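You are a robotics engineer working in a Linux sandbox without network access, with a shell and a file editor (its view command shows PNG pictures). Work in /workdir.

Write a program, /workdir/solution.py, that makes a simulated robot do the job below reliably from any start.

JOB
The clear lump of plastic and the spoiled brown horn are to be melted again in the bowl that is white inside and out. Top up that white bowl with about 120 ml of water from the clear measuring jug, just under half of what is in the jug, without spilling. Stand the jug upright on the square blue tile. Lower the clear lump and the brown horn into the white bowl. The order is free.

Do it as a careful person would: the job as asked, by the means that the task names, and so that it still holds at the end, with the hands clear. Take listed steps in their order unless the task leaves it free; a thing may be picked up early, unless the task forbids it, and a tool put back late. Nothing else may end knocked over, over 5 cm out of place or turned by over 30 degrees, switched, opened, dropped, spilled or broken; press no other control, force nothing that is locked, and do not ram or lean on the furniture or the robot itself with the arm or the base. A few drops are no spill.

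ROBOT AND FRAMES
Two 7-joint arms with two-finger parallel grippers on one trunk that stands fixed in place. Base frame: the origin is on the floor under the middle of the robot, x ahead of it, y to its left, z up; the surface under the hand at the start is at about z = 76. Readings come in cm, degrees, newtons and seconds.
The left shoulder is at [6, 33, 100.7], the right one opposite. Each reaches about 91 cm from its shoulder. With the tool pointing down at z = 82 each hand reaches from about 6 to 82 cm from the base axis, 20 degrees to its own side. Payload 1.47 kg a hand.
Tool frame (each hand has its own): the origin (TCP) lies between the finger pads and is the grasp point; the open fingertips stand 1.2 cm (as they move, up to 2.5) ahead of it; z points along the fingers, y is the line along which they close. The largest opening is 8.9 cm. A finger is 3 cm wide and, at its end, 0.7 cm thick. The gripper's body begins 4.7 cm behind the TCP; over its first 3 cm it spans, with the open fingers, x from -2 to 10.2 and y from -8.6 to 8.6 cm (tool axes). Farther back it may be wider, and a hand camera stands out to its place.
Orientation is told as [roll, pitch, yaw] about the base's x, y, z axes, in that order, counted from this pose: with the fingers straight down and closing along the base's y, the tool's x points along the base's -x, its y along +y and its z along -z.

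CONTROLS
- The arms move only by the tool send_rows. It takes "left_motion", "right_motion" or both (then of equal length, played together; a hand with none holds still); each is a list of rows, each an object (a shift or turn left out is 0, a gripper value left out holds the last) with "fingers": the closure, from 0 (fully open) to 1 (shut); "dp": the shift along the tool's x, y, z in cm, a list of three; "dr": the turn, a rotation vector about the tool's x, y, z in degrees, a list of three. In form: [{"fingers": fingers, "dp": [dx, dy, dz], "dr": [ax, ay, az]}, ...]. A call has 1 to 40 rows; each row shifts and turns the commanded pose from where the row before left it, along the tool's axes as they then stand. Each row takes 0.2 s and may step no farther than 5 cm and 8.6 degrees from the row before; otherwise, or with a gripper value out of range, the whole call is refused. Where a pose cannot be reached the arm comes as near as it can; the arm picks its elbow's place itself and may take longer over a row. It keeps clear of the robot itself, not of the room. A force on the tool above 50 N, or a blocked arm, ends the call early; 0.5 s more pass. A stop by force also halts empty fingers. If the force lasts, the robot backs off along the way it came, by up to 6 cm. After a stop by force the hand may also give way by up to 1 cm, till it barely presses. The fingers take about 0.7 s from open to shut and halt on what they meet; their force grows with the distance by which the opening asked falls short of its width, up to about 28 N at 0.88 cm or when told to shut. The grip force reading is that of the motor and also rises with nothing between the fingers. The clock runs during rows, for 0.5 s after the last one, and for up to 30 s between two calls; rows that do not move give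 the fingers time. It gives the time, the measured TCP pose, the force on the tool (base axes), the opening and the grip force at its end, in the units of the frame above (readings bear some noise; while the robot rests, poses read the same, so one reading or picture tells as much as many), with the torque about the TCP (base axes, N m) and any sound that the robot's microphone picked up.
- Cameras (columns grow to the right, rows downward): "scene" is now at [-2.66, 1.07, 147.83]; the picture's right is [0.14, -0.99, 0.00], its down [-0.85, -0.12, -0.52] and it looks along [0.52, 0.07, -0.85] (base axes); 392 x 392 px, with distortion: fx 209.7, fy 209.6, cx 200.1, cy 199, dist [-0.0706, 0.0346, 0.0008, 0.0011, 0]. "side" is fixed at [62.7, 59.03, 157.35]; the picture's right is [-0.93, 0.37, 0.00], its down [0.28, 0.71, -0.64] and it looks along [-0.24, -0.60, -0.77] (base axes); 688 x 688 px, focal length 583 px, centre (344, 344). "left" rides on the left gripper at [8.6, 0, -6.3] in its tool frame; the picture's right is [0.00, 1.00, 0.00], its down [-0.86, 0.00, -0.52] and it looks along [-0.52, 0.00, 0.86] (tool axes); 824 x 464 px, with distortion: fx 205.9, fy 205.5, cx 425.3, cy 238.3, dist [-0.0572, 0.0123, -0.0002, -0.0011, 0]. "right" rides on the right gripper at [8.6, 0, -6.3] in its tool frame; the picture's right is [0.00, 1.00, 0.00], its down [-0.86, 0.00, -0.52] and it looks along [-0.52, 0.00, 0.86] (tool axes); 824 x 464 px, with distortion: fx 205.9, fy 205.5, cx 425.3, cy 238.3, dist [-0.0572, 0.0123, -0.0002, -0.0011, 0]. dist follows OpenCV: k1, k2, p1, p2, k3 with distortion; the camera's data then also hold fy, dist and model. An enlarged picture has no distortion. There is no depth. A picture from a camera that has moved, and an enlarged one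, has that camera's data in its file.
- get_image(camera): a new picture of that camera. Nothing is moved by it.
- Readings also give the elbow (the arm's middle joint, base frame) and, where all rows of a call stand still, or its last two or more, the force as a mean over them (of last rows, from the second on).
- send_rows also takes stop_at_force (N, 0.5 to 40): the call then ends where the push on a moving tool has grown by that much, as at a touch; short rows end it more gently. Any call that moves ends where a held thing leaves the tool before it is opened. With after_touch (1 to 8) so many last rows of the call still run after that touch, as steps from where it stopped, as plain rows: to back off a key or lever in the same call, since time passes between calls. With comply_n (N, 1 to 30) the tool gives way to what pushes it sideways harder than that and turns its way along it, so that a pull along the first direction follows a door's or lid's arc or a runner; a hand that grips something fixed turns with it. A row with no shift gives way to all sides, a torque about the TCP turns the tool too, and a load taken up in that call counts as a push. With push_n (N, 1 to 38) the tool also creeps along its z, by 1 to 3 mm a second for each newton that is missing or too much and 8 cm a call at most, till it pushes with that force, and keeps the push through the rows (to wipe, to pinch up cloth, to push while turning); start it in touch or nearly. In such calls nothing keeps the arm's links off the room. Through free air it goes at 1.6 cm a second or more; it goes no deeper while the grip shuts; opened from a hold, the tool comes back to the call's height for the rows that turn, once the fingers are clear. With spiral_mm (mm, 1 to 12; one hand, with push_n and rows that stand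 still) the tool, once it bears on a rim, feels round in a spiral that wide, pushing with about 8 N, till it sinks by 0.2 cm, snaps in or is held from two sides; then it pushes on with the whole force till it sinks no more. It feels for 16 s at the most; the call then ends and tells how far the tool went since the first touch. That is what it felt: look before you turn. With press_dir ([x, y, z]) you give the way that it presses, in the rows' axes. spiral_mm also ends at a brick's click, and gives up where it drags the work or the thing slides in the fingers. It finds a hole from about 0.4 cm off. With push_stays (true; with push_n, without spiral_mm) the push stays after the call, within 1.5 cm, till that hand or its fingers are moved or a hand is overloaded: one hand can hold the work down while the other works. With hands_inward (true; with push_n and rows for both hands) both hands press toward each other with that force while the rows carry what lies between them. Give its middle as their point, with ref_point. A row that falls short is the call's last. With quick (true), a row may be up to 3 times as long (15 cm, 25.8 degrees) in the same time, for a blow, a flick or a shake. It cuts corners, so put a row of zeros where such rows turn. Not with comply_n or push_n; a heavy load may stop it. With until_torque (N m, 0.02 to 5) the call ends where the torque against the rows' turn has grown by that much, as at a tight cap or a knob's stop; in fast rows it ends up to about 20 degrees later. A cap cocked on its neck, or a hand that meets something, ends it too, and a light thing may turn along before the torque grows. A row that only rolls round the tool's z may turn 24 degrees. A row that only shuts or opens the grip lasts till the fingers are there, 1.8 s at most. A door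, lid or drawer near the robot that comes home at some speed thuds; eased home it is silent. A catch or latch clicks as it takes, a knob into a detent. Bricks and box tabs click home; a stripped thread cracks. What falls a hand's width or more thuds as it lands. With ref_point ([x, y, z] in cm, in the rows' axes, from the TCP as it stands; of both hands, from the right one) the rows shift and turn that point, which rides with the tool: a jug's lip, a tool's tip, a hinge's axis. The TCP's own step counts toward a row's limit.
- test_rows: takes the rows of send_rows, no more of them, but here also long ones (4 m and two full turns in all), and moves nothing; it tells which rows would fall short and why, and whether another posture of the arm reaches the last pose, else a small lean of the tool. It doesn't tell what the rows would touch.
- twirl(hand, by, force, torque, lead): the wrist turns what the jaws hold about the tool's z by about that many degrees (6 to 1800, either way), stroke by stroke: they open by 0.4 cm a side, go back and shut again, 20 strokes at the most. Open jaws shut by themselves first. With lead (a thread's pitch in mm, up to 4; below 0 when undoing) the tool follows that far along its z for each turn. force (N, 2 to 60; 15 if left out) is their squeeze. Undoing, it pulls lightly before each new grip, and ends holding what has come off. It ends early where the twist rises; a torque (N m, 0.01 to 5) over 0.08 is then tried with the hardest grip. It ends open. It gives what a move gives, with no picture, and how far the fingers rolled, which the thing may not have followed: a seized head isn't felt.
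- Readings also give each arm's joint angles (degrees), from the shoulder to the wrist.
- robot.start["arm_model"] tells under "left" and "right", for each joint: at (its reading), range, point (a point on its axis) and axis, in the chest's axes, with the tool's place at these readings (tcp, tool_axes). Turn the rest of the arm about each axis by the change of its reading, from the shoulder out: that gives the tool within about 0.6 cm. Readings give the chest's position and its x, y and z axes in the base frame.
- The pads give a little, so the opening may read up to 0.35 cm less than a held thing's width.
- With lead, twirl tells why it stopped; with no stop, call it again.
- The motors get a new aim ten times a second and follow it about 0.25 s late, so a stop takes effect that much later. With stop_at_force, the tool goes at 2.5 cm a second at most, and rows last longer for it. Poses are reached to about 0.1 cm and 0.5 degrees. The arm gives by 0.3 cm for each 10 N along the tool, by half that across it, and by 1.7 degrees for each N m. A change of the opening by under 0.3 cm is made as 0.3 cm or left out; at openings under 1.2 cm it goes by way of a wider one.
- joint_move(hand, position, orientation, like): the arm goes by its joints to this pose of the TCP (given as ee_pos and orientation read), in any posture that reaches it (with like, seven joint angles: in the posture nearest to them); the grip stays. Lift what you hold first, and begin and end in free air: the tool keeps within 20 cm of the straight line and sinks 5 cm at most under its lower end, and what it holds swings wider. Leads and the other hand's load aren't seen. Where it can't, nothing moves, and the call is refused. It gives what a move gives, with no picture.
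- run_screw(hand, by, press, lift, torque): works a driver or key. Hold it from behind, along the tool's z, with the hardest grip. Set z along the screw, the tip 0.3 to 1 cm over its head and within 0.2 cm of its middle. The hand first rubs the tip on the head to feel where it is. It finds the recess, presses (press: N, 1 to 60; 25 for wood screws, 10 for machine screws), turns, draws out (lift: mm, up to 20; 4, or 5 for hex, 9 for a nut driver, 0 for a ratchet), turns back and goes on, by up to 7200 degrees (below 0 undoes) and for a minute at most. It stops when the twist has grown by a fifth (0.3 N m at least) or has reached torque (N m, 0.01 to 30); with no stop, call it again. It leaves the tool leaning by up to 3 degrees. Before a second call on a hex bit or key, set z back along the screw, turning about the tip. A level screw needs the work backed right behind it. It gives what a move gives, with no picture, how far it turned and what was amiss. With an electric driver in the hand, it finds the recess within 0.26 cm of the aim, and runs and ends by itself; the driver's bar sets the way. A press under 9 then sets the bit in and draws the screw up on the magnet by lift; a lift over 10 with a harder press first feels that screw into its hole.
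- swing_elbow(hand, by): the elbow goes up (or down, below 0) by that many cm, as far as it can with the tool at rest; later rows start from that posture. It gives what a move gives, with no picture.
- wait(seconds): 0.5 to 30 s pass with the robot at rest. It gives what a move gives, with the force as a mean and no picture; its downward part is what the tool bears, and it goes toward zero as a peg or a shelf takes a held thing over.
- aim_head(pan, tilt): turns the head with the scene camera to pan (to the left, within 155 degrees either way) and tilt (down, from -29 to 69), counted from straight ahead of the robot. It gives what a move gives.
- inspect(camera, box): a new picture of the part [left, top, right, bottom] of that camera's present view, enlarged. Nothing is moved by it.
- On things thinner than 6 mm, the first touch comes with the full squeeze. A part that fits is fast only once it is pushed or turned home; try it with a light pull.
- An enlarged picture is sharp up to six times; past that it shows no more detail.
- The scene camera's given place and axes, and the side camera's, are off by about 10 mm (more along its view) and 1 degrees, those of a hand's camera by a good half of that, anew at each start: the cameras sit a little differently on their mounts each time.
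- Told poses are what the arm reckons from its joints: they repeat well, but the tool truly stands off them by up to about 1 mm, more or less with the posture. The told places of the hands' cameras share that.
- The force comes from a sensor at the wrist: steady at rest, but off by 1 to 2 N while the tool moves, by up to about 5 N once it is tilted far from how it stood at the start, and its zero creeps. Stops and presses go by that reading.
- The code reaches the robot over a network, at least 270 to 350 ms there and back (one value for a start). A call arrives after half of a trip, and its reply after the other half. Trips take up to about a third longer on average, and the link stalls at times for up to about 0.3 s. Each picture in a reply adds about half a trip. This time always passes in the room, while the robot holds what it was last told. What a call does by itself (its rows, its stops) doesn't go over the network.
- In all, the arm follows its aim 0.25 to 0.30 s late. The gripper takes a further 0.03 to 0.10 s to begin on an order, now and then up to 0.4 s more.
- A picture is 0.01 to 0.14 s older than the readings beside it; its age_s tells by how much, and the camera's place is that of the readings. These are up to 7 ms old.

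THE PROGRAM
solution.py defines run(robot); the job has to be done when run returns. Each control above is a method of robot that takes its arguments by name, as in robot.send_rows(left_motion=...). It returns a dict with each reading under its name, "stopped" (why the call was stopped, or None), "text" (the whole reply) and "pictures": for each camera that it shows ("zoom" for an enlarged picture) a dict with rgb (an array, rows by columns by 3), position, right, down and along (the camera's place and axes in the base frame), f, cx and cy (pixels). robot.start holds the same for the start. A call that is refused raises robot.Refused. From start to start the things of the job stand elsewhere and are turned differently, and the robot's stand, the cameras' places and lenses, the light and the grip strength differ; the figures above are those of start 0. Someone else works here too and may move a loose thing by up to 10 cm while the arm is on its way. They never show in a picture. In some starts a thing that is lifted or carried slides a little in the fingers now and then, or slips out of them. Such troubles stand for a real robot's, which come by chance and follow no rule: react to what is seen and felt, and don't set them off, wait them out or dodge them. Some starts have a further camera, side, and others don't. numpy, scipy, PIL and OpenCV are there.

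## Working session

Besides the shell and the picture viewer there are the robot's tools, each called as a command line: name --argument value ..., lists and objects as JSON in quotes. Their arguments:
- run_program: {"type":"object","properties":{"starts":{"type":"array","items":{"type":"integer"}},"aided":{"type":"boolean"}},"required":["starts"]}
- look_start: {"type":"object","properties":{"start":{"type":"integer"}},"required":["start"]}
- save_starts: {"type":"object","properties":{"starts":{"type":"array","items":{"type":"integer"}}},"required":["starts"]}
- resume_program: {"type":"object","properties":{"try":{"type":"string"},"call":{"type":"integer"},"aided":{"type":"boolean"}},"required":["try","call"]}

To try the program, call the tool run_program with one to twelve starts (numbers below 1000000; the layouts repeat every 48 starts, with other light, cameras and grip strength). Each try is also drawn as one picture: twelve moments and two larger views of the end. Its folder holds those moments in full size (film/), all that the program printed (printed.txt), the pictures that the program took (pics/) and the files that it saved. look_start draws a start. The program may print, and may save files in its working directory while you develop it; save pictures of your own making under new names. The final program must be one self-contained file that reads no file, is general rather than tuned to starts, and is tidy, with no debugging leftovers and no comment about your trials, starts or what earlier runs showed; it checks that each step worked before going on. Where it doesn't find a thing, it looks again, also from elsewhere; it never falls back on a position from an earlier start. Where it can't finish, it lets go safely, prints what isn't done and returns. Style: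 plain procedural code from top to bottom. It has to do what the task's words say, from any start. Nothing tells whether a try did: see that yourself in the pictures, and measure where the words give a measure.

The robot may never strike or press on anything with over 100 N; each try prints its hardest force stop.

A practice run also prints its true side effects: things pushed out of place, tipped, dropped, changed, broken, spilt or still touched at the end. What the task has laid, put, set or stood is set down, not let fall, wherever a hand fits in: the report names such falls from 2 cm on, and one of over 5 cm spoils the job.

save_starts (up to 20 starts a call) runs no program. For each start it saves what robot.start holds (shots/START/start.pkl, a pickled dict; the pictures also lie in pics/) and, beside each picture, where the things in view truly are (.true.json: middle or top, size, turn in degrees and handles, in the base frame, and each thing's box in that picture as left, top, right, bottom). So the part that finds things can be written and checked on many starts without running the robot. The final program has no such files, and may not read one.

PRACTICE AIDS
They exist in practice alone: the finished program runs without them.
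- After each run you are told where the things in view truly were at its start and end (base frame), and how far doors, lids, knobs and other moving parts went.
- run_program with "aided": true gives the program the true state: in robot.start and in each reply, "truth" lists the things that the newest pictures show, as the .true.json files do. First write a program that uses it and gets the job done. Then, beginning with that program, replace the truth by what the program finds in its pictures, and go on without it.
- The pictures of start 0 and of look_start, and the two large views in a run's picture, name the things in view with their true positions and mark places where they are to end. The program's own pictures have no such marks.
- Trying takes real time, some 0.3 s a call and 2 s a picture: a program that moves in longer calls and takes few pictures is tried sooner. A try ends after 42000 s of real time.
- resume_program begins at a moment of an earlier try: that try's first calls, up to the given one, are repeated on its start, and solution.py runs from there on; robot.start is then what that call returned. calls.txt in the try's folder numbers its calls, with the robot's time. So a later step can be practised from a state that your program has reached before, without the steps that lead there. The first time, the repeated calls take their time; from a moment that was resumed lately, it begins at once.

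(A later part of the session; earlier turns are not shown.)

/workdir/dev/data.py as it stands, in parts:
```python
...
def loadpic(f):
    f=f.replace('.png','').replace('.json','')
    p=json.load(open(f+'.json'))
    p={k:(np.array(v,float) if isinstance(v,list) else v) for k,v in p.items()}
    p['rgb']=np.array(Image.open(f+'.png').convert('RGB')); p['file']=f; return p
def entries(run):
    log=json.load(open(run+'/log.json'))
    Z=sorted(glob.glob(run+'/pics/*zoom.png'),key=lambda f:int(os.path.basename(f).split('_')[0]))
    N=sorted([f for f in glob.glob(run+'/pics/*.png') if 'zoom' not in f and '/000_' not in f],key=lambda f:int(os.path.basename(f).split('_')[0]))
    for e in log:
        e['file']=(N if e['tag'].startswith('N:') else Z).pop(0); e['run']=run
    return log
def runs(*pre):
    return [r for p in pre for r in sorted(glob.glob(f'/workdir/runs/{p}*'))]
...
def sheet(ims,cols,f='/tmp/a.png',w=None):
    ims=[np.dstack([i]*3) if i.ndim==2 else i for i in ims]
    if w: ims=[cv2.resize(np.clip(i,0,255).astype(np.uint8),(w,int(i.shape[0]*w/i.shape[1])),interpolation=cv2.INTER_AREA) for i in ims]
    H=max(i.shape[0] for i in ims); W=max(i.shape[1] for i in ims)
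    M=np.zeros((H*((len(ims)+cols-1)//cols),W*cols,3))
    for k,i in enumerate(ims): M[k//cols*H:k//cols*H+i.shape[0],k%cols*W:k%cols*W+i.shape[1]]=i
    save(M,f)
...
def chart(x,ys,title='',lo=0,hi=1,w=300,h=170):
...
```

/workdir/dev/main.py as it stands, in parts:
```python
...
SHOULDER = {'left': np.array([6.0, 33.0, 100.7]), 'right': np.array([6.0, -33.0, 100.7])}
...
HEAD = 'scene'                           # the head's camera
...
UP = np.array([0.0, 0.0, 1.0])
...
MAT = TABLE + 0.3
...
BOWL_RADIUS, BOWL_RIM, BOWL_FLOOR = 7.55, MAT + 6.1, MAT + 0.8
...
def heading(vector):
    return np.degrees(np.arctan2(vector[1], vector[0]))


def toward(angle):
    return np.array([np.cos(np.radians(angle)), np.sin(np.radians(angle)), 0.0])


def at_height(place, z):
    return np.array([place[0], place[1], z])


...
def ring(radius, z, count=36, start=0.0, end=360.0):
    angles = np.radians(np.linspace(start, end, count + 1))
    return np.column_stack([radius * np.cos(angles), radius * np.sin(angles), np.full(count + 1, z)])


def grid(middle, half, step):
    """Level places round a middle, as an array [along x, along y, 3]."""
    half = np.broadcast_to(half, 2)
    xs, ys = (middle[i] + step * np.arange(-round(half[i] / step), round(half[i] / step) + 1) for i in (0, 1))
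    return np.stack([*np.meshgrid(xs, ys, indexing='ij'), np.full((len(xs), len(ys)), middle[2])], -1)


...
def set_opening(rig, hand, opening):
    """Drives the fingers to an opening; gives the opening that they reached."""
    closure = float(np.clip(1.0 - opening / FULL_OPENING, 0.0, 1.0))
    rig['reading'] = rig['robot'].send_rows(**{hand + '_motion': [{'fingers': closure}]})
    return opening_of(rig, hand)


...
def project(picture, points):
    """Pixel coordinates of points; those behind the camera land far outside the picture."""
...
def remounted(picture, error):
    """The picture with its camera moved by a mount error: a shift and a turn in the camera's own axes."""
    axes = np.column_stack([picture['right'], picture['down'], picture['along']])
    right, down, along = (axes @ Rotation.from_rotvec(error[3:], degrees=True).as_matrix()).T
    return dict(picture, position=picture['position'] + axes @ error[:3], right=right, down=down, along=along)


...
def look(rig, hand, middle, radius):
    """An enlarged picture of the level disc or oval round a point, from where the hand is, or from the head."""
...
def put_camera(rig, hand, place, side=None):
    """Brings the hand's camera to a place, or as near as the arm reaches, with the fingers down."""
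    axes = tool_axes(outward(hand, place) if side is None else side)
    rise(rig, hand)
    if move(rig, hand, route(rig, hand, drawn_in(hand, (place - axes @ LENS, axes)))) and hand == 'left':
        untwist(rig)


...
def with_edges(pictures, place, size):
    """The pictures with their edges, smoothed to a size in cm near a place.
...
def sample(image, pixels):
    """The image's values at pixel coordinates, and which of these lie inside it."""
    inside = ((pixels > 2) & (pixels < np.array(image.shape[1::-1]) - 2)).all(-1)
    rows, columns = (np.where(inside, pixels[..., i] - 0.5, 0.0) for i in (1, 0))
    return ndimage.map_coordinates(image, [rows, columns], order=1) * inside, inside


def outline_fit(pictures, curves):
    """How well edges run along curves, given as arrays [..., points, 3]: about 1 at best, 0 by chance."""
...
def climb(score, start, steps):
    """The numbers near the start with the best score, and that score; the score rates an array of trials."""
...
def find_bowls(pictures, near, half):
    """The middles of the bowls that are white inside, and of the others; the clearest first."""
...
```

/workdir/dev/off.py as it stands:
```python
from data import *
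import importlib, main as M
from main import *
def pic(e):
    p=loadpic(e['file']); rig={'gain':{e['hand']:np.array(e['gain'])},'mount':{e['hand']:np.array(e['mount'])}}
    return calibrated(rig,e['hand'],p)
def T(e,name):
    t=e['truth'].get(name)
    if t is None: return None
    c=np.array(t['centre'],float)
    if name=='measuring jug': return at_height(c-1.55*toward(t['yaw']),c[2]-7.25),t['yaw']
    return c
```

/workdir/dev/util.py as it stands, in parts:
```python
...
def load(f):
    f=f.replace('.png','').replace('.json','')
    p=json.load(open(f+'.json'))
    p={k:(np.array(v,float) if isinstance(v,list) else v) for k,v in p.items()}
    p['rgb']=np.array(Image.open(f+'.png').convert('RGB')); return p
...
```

View /tmp/a.png

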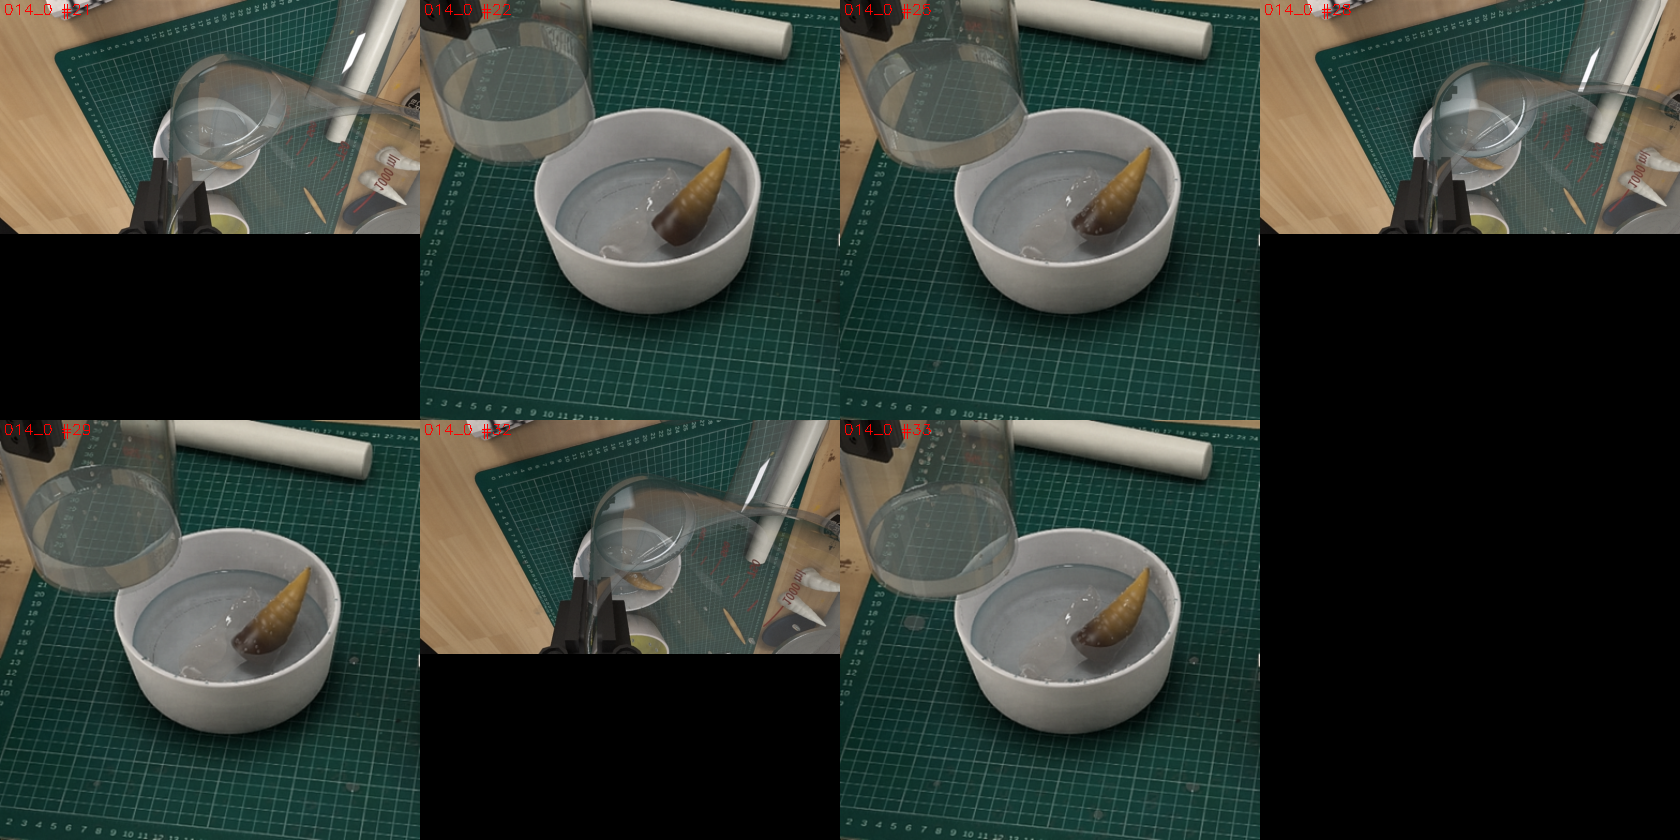

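```bash
cd /workdir/dev; cat > t_b3.py <<'EOF'
from off import *
import sys
ims=[];crops=[]
for r in runs(*sys.argv[1:]):
    P=[e for e in entries(r) if e['tag']=='bowl_level']
    B=np.array(P[0]['middle']); B[2]=MAT
    ys=[]
    for e in P[::3]:
        picture=pic(e)
        white, others = find_bowls([picture], B, 5.0)
        edges, rim = with_edges([picture], B, 0.08), ring(BOWL_RADIUS, BOWL_RIM - MAT, 72)
        middle, f = climb(lambda trials: outline_fit(edges, [trials[:, None] + rim]), (white + others)[0], (0.06, 0.06, 0.0))
        heights, away = np.arange(1.6, 5.4, 0.01), heading(middle - picture['position'])
        arcs = middle + np.array([ring(6.06 + 0.19 * z, z, 40, away - 60.0, away + 40.0) for z in heights])
        shade = np.log(cv2.GaussianBlur(picture['rgb'][..., 0].astype(np.float32), (0, 0), 0.8) + 10.0)
        steps = np.tanh(np.gradient(sample(shade, project(picture, arcs))[0], heights, axis=0)).mean(1)
        steps = ndimage.gaussian_filter1d(steps, 5.0)
        print(r[-11:],np.round(middle,3),round(f,2),heights[steps.argmax()].round(2),steps.max().round(2)); ys.append(steps)
        c=project(picture,middle+[0,0,4.5]).astype(int); s=int(9.5*picture['f']/np.linalg.norm(middle-picture['position']))
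        crops.append(cv2.resize(picture['rgb'][c[1]-int(.8*s):c[1]+int(.5*s),c[0]-s:c[0]+s],(700,455),interpolation=cv2.INTER_CUBIC))
    ims.append(chart(heights,ys,r[-11:],-0.5,1,700,300))
sheet(crops+ims,2)
EOF
python3 t_b3.py 014_start0
```

```text
/014_start0 [70.855 18.29  76.3  ] 0.73 2.62 0.56
/014_start0 [70.855 18.275 76.3  ] 0.66 3.21 0.61
/014_start0 [70.87 18.32 76.3 ] 0.66 3.24 0.61
/014_start0 [70.84 18.29 76.3 ] 0.64 3.7 0.68
```

View /tmp/a.png

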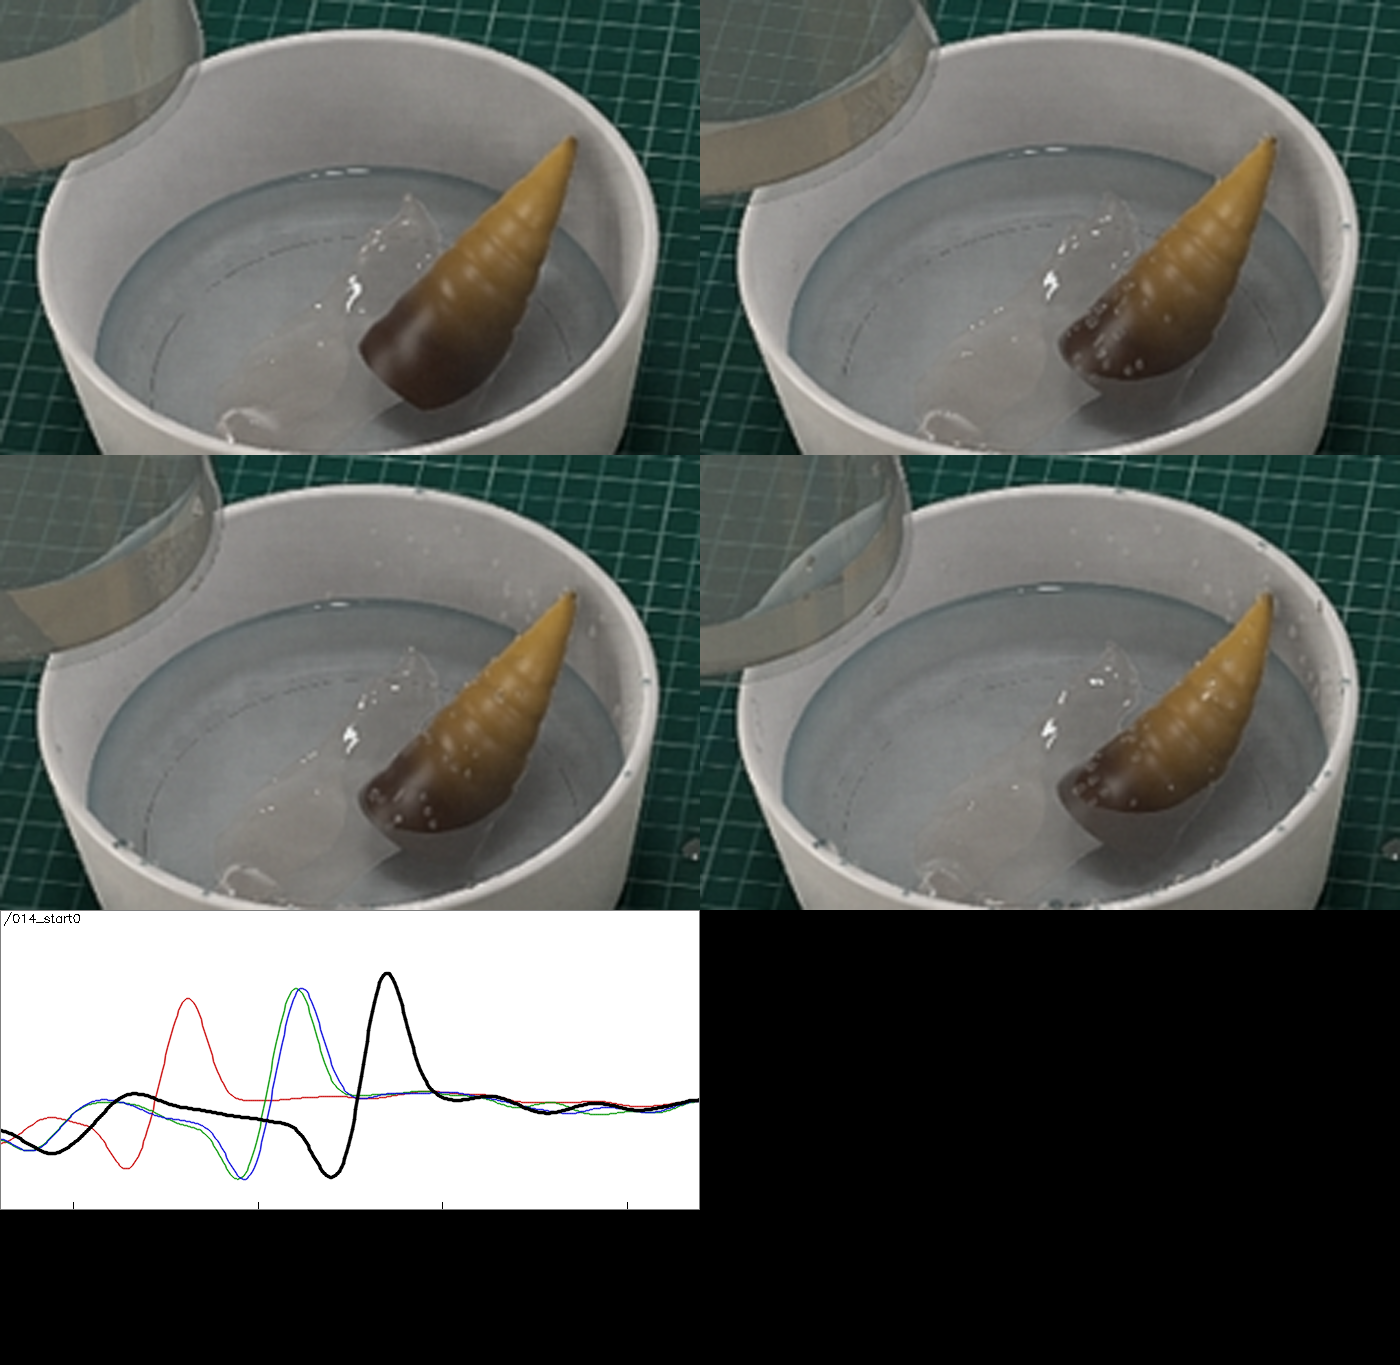

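```bash
cd /workdir/dev; python3 - <<'EOF'
from data import *
for r in runs('009','010','011','013'):
    E=entries(r)
    print(r[-12:],[(k+1,e['tag'],e['hand'][0],round(e['tilt'])) for k,e in enumerate(E) if e.get('tilt') and e['tilt']>30][:14])
EOF
sed -n 70,110p ../runs/014_start0/calls.txt | cut -c1-220; ls ../runs/014_start0/film
```

```text
s/009_start0 []
/009_start16 []
/010_start10 []
/010_start12 []
/010_start15 []
/010_start18 []
/010_start21 []
/010_start27 []
s/010_start4 []
s/010_start9 []
s/011_start0 []
s/011_start9 []
/013_start16 [(21, 'pour', 's', 54), (22, 'pour', 's', 65), (23, 'pour', 's', 65), (24, 'pour', 's', 66), (25, 'pour', 's', 67), (26, 'pour', 's', 68), (27, 'pour', 's', 70), (28, 'pour', 's', 69), (29, 'pour', 's', 69), (30, 'pour', 's', 69), (31, 'pour', 's', 69), (32, 'pour', 's', 70), (33, 'pour', 's', 55)]
/013_start21 [(20, 'pour', 's', 55), (21, 'pour', 's', 63), (22, 'pour', 's', 65), (23, 'pour', 's', 66), (24, 'pour', 's', 67), (25, 'pour', 's', 67), (26, 'pour', 's', 69), (27, 'pour', 's', 68), (28, 'pour', 's', 69), (29, 'pour', 's', 69), (30, 'pour', 's', 68), (31, 'pour', 's', 68), (32, 'pour', 's', 55)]
/013_start27 [(23, 'pour', 's', 55), (24, 'pour', 's', 64), (25, 'pour', 's', 65), (26, 'pour', 's', 66), (27, 'pour', 's', 67), (28, 'pour', 's', 68), (29, 'pour', 's', 69), (30, 'pour', 's', 69), (31, 'pour', 's', 69), (32, 'pour', 's', 68), (33, 'pour', 's', 69), (34, 'pour', 's', 69), (35, 'pour', 's', 55)]
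s/013_start4 [(42, 'pour', 's', 55), (43, 'pour', 's', 65), (44, 'pour', 's', 65), (45, 'pour', 's', 66), (46, 'pour', 's', 68), (47, 'pour', 's', 68), (48, 'pour', 's', 69), (49, 'pour', 's', 69), (50, 'pour', 's', 69), (51, 'pour', 's', 69), (52, 'pour', 's', 69), (53, 'pour', 's', 70), (54, 'pour', 's', 55)]
70 143.6 s inspect
71 146.1 s wait
72 146.4 s inspect
73 150.5 s wait
74 150.8 s inspect
75 156.4 s send_rows
76 164.4 s send_rows
77 170.7 s wait
78 177.3 s send_rows
79 177.6 s inspect
80 180.2 s wait
81 180.5 s inspect
82 184.5 s wait
83 184.8 s inspect
84 185.4 s test_rows
85 186.4 s send_rows
86 186.8 s inspect
87 192.1 s send_rows
88 200.9 s send_rows
89 202.1 s send_rows
90 208.4 s wait
91 215.3 s send_rows
92 215.6 s inspect
93 218.1 s wait
94 218.4 s inspect
95 222.5 s wait
96 222.8 s inspect
97 223.3 s test_rows
98 224.3 s send_rows
99 224.7 s inspect
100 230.1 s send_rows
101 239.0 s send_rows
102 241.6 s send_rows
103 247.9 s wait
104 255.1 s send_rows
105 255.4 s inspect
106 258.0 s wait
107 258.3 s inspect
108 262.3 s wait
109 262.6 s inspect
110 263.2 s test_rows
00_0s.png
01_20s.png
02_45s.png
03_64s.png
04_82s.png
05_102s.png
06_120s.png
07_143s.png
08_177s.png
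09_215s.png
10_262s.png
11_294s.png
```

```bash
cd /workdir/dev; python3 - <<'EOF'
from data import *
for r in runs('009','010'):
    E=entries(r)
    print(r[-12:],[(k+1,e['tag'],e['hand'][0]) for k,e in enumerate(E)][-16:]); break
ims=[]
for r in runs('009','010'):
    for k,e in enumerate(entries(r)):
        R=np.array(e['R']); t=np.degrees(np.arccos(-R[2,2]))
        if t>50: print(r[-11:],k+1,e['tag'],e['hand'],round(t)); 
EOF
```

```text
s/009_start0 [(18, 'N:j poured', 'l'), (19, 'N:j upright', 'l'), (20, 'N:j over tile', 'l'), (21, 'jug', 'r'), (22, 'jug', 'r'), (23, 'jug', 'r'), (24, 'lump', 'l'), (25, 'lump2', 'l'), (26, 'N:lump up', 'l'), (27, 'N:lump over bowl', 'l'), (28, 'in bowl', 'l'), (29, 'horn', 'l'), (30, 'horn2', 'l'), (31, 'N:horn up', 'l'), (32, 'N:horn over bowl', 'l'), (33, 'in bowl', 'l')]
/009_start0 17 N:j tipped left 50
/009_start0 18 N:j poured left 65
009_start16 14 N:j poured left 65
010_start10 18 N:j tipped left 50
010_start10 19 N:j poured left 72
010_start12 18 N:j tipped left 50
010_start12 19 N:j poured left 68
010_start18 14 N:j poured left 55
010_start21 18 N:j tipped left 50
010_start21 19 N:j poured left 66
010_start27 14 N:j poured left 70
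/010_start4 28 N:j poured left 70
/010_start9 14 N:j poured left 70<stdin>:8: RuntimeWarning: invalid value encountered in arccos
```

```bash
cd /workdir/dev; python3 - <<'EOF'
from data import *
ims=[]
for r in runs('009','010'):
    for k,e in enumerate(entries(r)):
        if e['tag']=='N:j poured':
            im=np.array(Image.open(e['file']).convert('RGB'))[150:,200:700]; im=cv2.resize(im,None,fx=1.1,fy=1.1); cv2.putText(im,r[-11:],(3,14),0,.5,(255,0,0),1); ims.append(im)
sheet(ims[:9],3)
EOF
python3 - <<'EOF'
import sys; sys.path.insert(0,'/workdir/dev')
from data import *
ims=[]
for r in runs('013'):
    E=[e for e in entries(r) if e['tag']=='pour' and e['tilt']>30]
    for e in (E[0],E[-2]):
        im=np.array(Image.open(e['file']).convert('RGB')); ims.append(cv2.resize(im,(400,400),interpolation=cv2.INTER_AREA))
sheet(ims,4,'/tmp/b.png')
EOF
```

```text
(no output)
```

View /tmp/a.png

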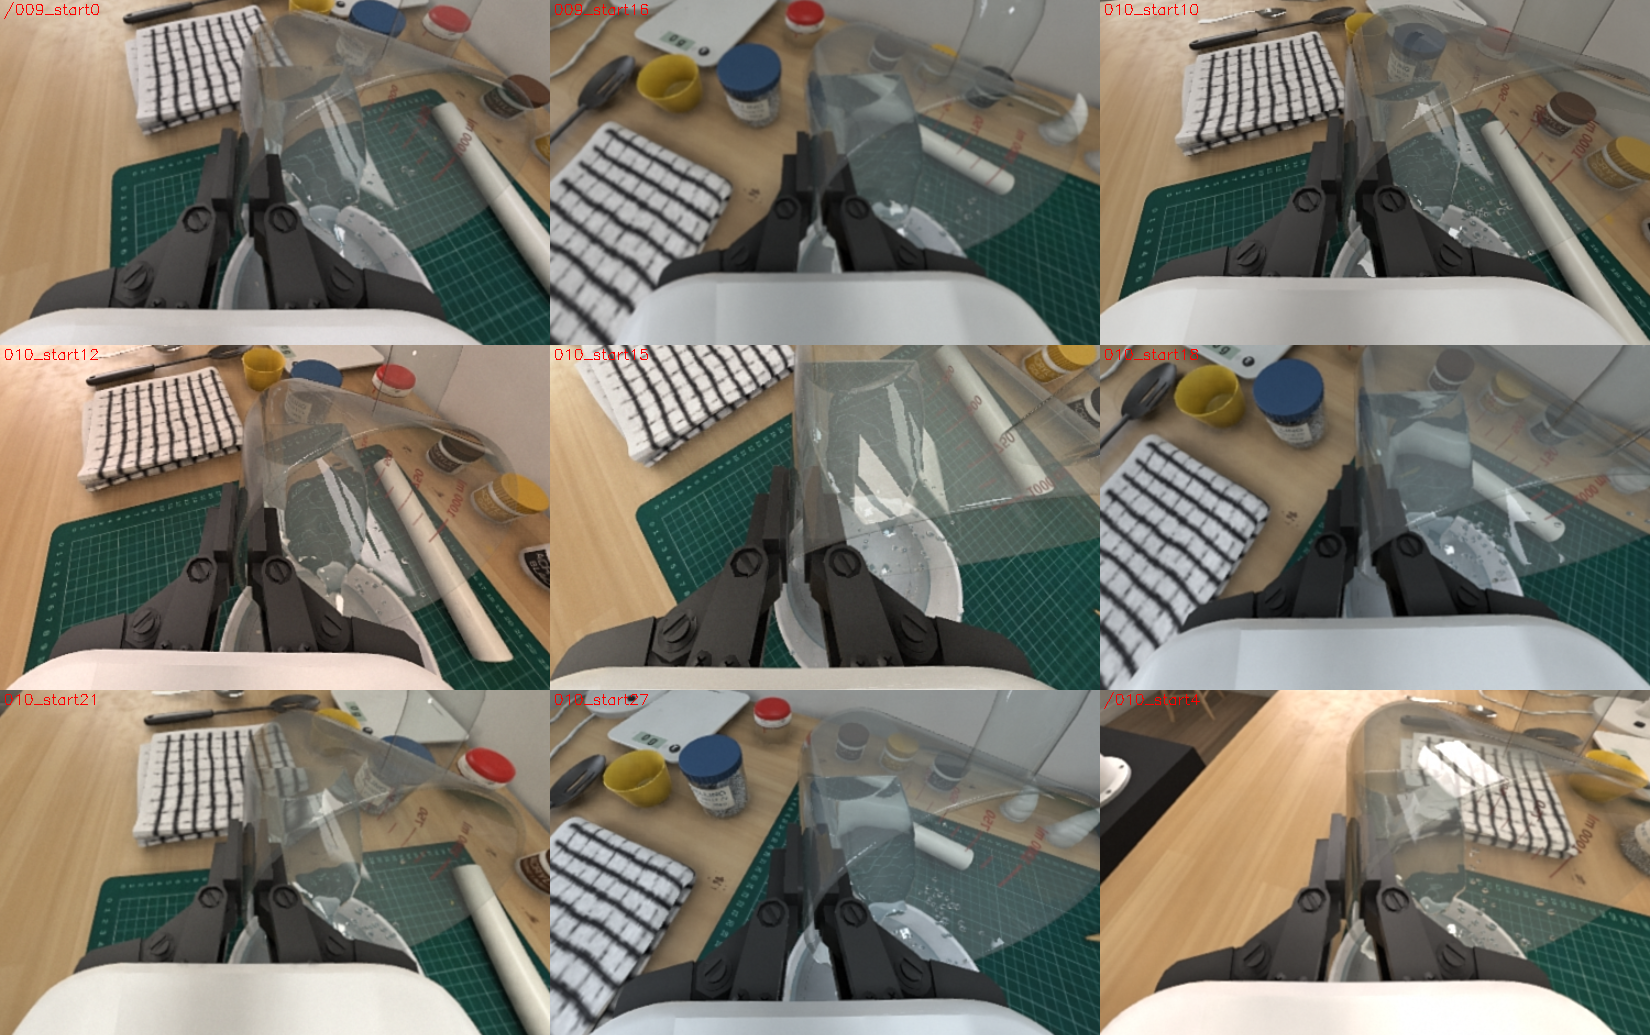

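View /tmp/b.png

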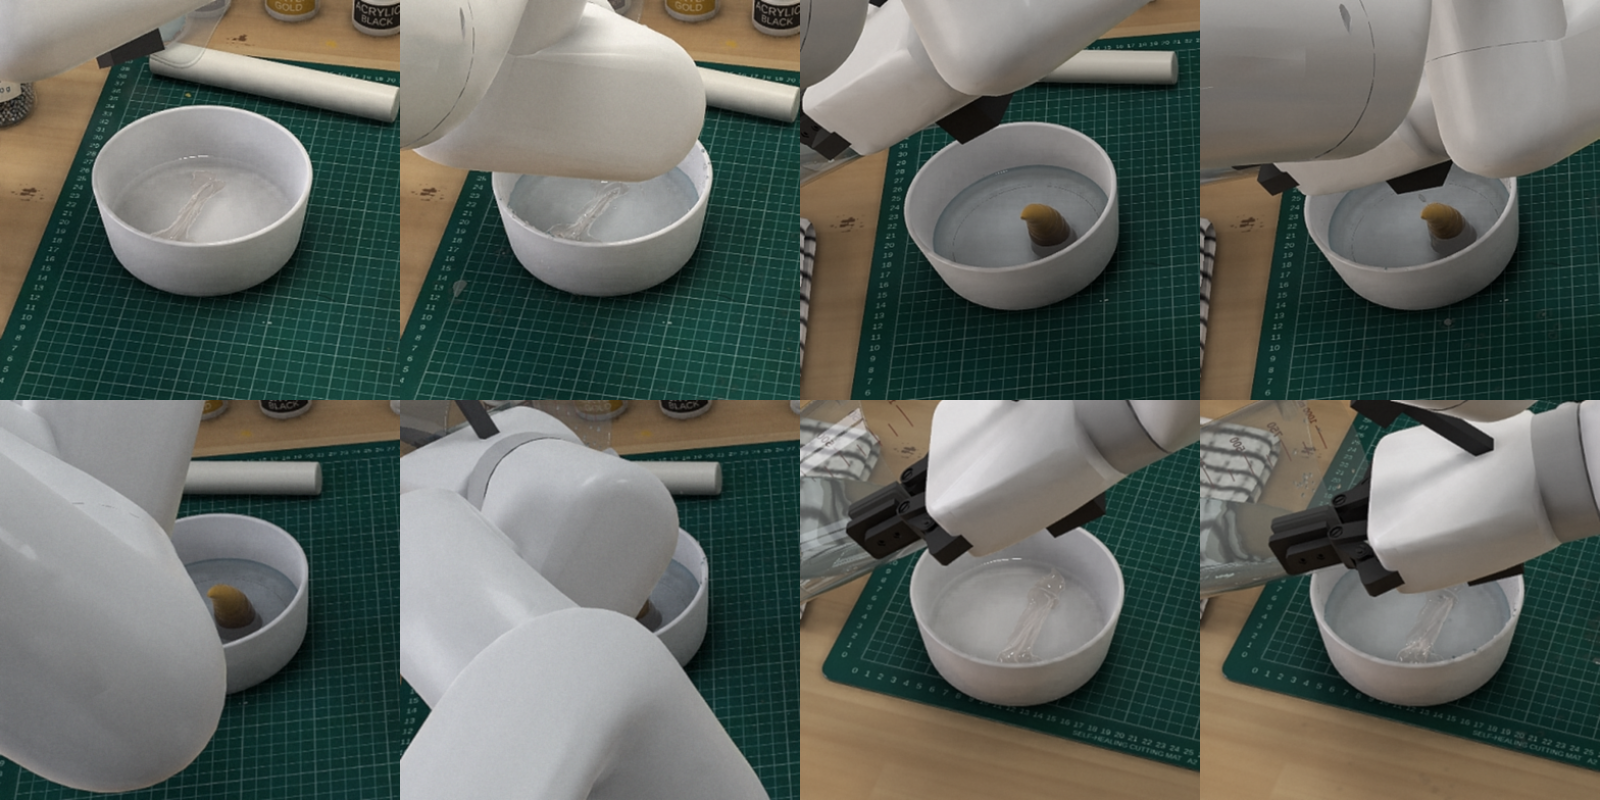

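```bash
cd /workdir/dev
cat > exp2.py <<'EOF'

class _R:
    def __init__(s, r):
        s._r = r
        s.start = dict(r.start, pictures={c: r.get_image(camera=c)['pictures'][c] for c in ('left', 'right', 'scene')})
    def __getattr__(s, k): return getattr(s._r, k)
def run(robot):
    robot = _R(robot)
    rig = {'robot': robot, 'reading': robot.wait(seconds=0.5), 'held': None, 'grip': None,
           'mount': dict.fromkeys([*SHOULDER, HEAD], np.zeros(6)), 'gain': dict.fromkeys([*SHOULDER, HEAD], np.ones(3))}
    r = rig['reading']
    print({k: r[k] for k in ('left_ee_pos', 'left_orientation', 'left_force', 'left_wrist_torque', 'left_elbow', 'left_gripper_width')})
    bowl = np.array([70.0, 18.0, MAT])
    side = robot.get_image(camera='side')['pictures']['side']
    c = project(side, bowl + [0, 6, 10]); robot.inspect(camera='side', box=[int(v) for v in (*(c - 130), *(c + 130))])
    if FULL:
        set_opening(rig, 'right', 0.0)
        for bearing, dist, el in ((-125, 58, 25), (-137, 58, 25), (-112, 58, 22), (-100, 55, 20)):
            place = bowl + dist * toward(bearing) + UP * (3.2 + (dist + 6.7) * np.tan(np.radians(el)))
            put_camera(rig, 'right', place, bearing + 180 - 130)
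            print(bearing, np.round(place, 1), rig['reading']['right_ee_pos'], rig['reading']['right_joint angles'], rig['reading']['stopped'])
            look(rig, 'right', at_height(bowl, BOWL_RIM), 14.0)
        robot.get_image(camera='right'); robot.get_image(camera='side')
EOF
(cat main.py exp2.py; echo FULL=True) > ../solution.py; grep -n "bowl" ../runs/014_start0/full.txt | head
```

```text
20:stock horn 0.6 lump 0.2 bowl 0.3 tile 0.0 1 [0.4,0.2,0.1,0.1,-0.4,0.3] [0.3,-0.2,0.2,0.0,-0.4,0.2]
30:  look 11 lower_into_bowl call 30
31:bowl check [0.37] ['0.3']
36:  look 12 seen_in_bowl call 35
45:  look 15 lower_into_bowl call 47
46:bowl check [0.0] ['0.3']
51:  look 16 seen_in_bowl call 52
66:  look 21 bring_to_bowl call 69
67:bowl check [0.11] ['0.2']
68:  look 22 bowl_level call 70
```

resume_program --try "014_start0" --call 103

```text
start 0: the program ran to its end; ended at 265 s after 17 calls; force stops 0; side effects: jug tipped; jug is still touched; picture: runs/015_start0/film.png
truly, at the start (base frame, cm): measuring jug middle [35.9, 27.2, 83.2], turned 47.0 degrees; white bowl middle [68.3, 18.8, 79.3], turned -58.0 degrees; ceramic tile top [40.0, -23.0, 76.7], turned -95.0 degrees; plastic lump middle [41.5, 5.0, 76.5]; painted horn middle [39.8, -11.7, 79.2], turned -91.0 degrees; ceramic tile middle [40.0, -23.0, 76.3], turned -90.0 degrees; green bowl middle [65.7, -2.0, 79.3], turned -90.0 degrees
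truly, at the end (base frame, cm): measuring jug middle [71.3, 30.8, 92.2], turned 62.0 degrees; white bowl middle [68.3, 18.8, 79.3], turned -58.0 degrees; ceramic tile top [40.0, -23.0, 76.7], turned -95.0 degrees; plastic lump middle [67.6, 19.7, 78.1]; painted horn middle [69.7, 15.5, 80.1], turned -133.0 degrees; ceramic tile middle [40.0, -23.0, 76.3], turned -90.0 degrees; thermometer button middle [54.0, -48.4, 77.6], slid to -0.0 (shut 0.0, open 0.2); checked tea towel middle [65.3, 48.3, 77.1], its own corners [[53.9, 56.7, 76.3], [53.7, 55.7, 76.9], [53.1, 55.1, 77.5], [55.0, 57.0, 77.8]], 26% lying open; cutting mat middle [74.0, 5.5, 76.1], turned -90.0 degrees; probe thermometer middle [54.0, -57.0, 76.8], turned -90.0 degrees; pellet jar lid middle [87.0, 43.5, 84.2], turned -90.0 degrees; sanding block middle [77.0, -40.5, 77.5], turned -108.0 degrees; green bowl middle [65.7, -2.0, 79.3], turned -90.0 degrees; plastic roller middle [91.7, 21.9, 77.6], turned -99.0 degrees; pellet jar middle [87.0, 43.5, 80.2], turned -90.0 degrees; heat gun middle [61.5, -61.2, 78.9], turned 90.0 degrees
truly, parts that move: heat gun switch slides from 0 (shut) to 10 (open) mm: 0 at the start, 0 to 0 on the way, 0 at the end; thermometer button slides from 0 (shut) to 2 (open) mm: -0 at the start, -0 to -0 on the way, -0 at the end
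{'left_ee_pos': [64.32, 25.59, 92.61], 'left_orientation': [3.8, 74.3, -102.5], 'left_force': [0.0, -0.1, -2.8], 'left_wrist_torque': [-0.12, 0.18, 0.0], 'left_elbow': [25.18, 20.97, 120.0], 'left_gripper_width': 0.55}
-125 [ 36.7 -29.5 109.7] [34.47, -21.14, 103.36] [-16.3, -39.8, 28.7, 135.7, 18.3, 80.9, 78.7] None
-137 [ 27.6 -21.6 109.7] [27.07, -13.04, 103.39] [-11.5, -51.1, 37.2, 136.7, 27.6, 88.2, 100.0] None
-112 [ 48.3 -35.8 105.6] [44.34, -28.11, 99.16] [-22.2, -18.8, 26.3, 129.8, 9.1, 67.7, 61.3] None
-100 [ 60.4 -36.2 102. ] [54.96, -29.47, 95.81] [-22.5, 4.8, 27.4, 113.5, -2.5, 61.9, 55.9] None
```

```bash
cd /workdir/dev; ls ../runs/015_start0/pics/; python3 - <<'EOF'
from data import *
F=sorted(glob.glob('/workdir/runs/015_start0/pics/*.png'))
ims=[]
for f in F:
    if 'zoom' in f or f in F[-2:]:
        im=np.array(Image.open(f).convert('RGB')); s=560/max(im.shape[:2]); ims.append(cv2.resize(im,None,fx=s,fy=s,interpolation=cv2.INTER_AREA))
sheet(ims,3)
EOF
```

```text
134_left.json
134_left.png
135_right.json
135_right.png
136_scene.json
136_scene.png
138_side.json
138_side.png
139_zoom.json
139_zoom.png
142_zoom.json
142_zoom.png
144_zoom.json
144_zoom.png
146_zoom.json
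146_zoom.png
149_zoom.json
149_zoom.png
150_right.json
150_right.png
151_side.json
151_side.png
```

View /tmp/a.png

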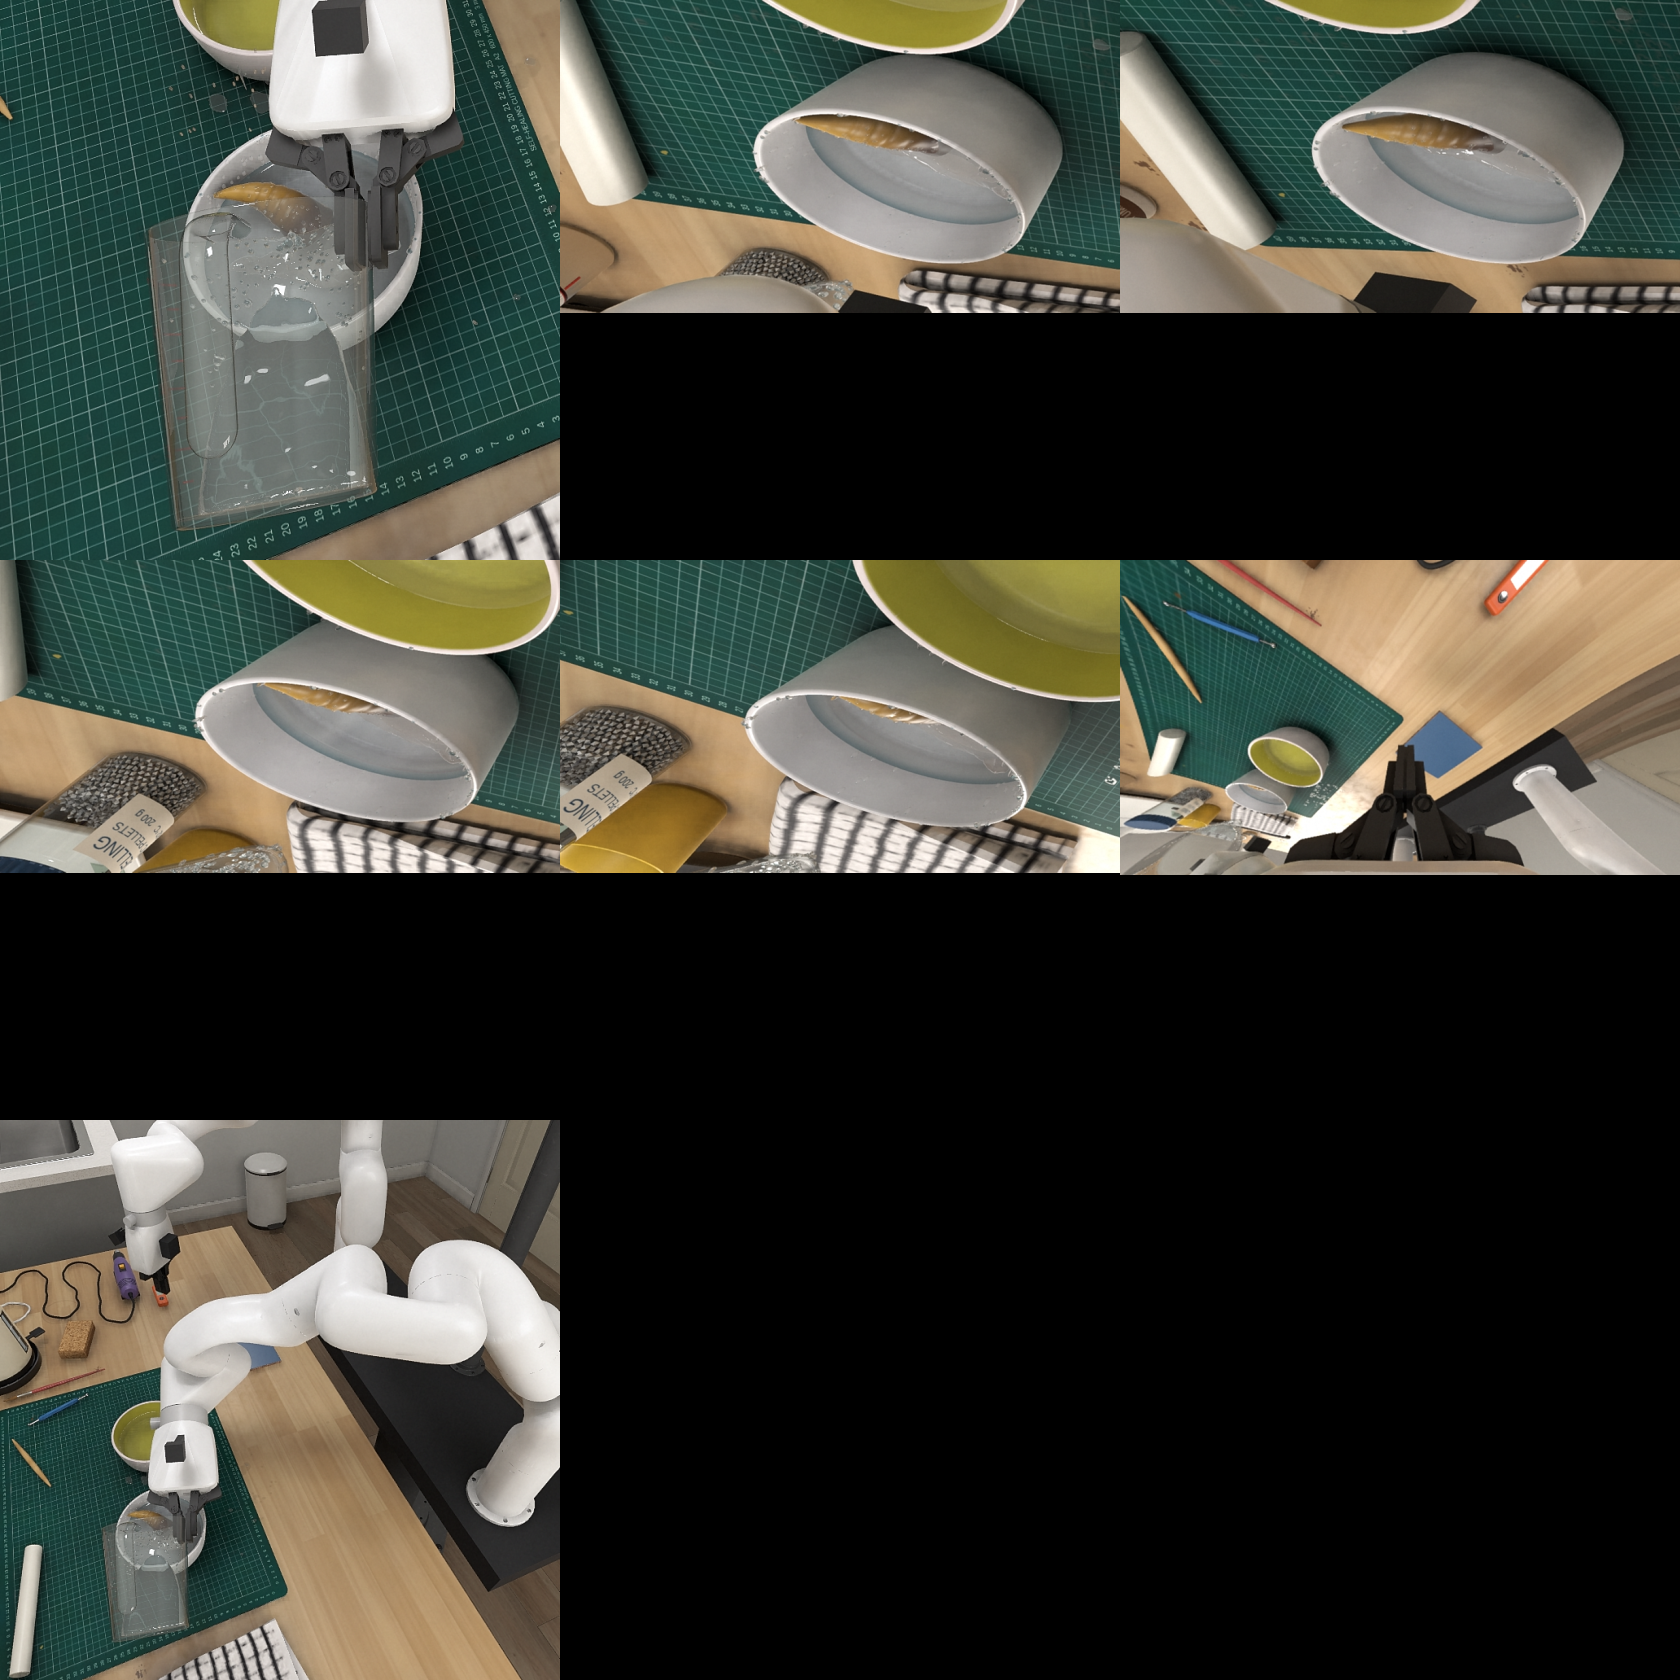

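```bash
cd /workdir/dev; cp main.py main_v14.py; cat > t_b4.py <<'EOF'
from off import *
import sys,time
def level(picture,bowl):
    rim = ring(BOWL_RADIUS-0.15, BOWL_RIM - MAT, 72)
    rough, fine = (with_edges([picture], bowl, size) for size in (0.2, 0.08))
    places = grid(bowl, 3.0, 0.25).reshape(-1, 3)
    middle, f = climb(lambda trials: outline_fit(fine, [trials[:, None] + rim]), places[outline_fit(rough, [places[:, None] + rim]).argmax()], (0.1, 0.1, 0.0))
    heights, away = np.arange(1.6, 5.4, 0.01), heading(middle - picture['position'])
    arcs = middle + np.array([ring(6.06 + 0.19 * z, z, 40, away - 40.0, away + 40.0) for z in heights])
    shade = np.log(cv2.GaussianBlur(picture['rgb'][..., 0].astype(np.float32), (0, 0), 0.8) + 10.0)
    steps = np.tanh(np.gradient(sample(shade, project(picture, arcs))[0], heights, axis=0)).mean(1)
    steps = ndimage.gaussian_filter1d(steps, 5.0)
    im=picture['rgb'].copy()
    for c in (middle+rim, arcs[steps.argmax()],arcs[0],arcs[-1]):
        for u in project(picture,c)[::2]: cv2.circle(im,(int(u[0]),int(u[1])),1,(255,0,0),-1)
    return middle,f,heights,steps,im
if __name__=='__main__':
  log=json.load(open('/workdir/runs/014_start0/log.json'))
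  mount=[0.3,-0.2,0.2,0.0,-0.4,0.2]
  ims=[];ys=[]
  for n in (142,144,146,149):
    p=remounted(loadpic(f'/workdir/runs/015_start0/pics/{n}_zoom.png'),np.array(mount)); p['hand']='right'
    t=time.time(); m,f,h,s,im=level(p,np.array([68.3,18.8,MAT])); print(p['rgb'].shape,m.round(2),round(f,2),h[s.argmax()].round(2),s.max().round(2),np.median(s).round(2),round(time.time()-t,2))
    ims.append(im); ys.append(s)
  sheet(ims+[chart(h,ys,'',-1,1,700,300)],2,w=700)
EOF
python3 t_b4.py
```

```text
(460, 824, 3) [68.25 18.68 76.3 ] 0.79 3.65 0.77 0.02 0.12
(460, 824, 3) [68.38 18.68 76.3 ] 0.75 3.63 0.78 0.02 0.1
(460, 824, 3) [68.35 18.58 76.3 ] 0.76 3.64 0.76 0.01 0.1
(460, 824, 3) [68.38 18.58 76.3 ] 0.74 3.65 0.76 0.0 0.1
```

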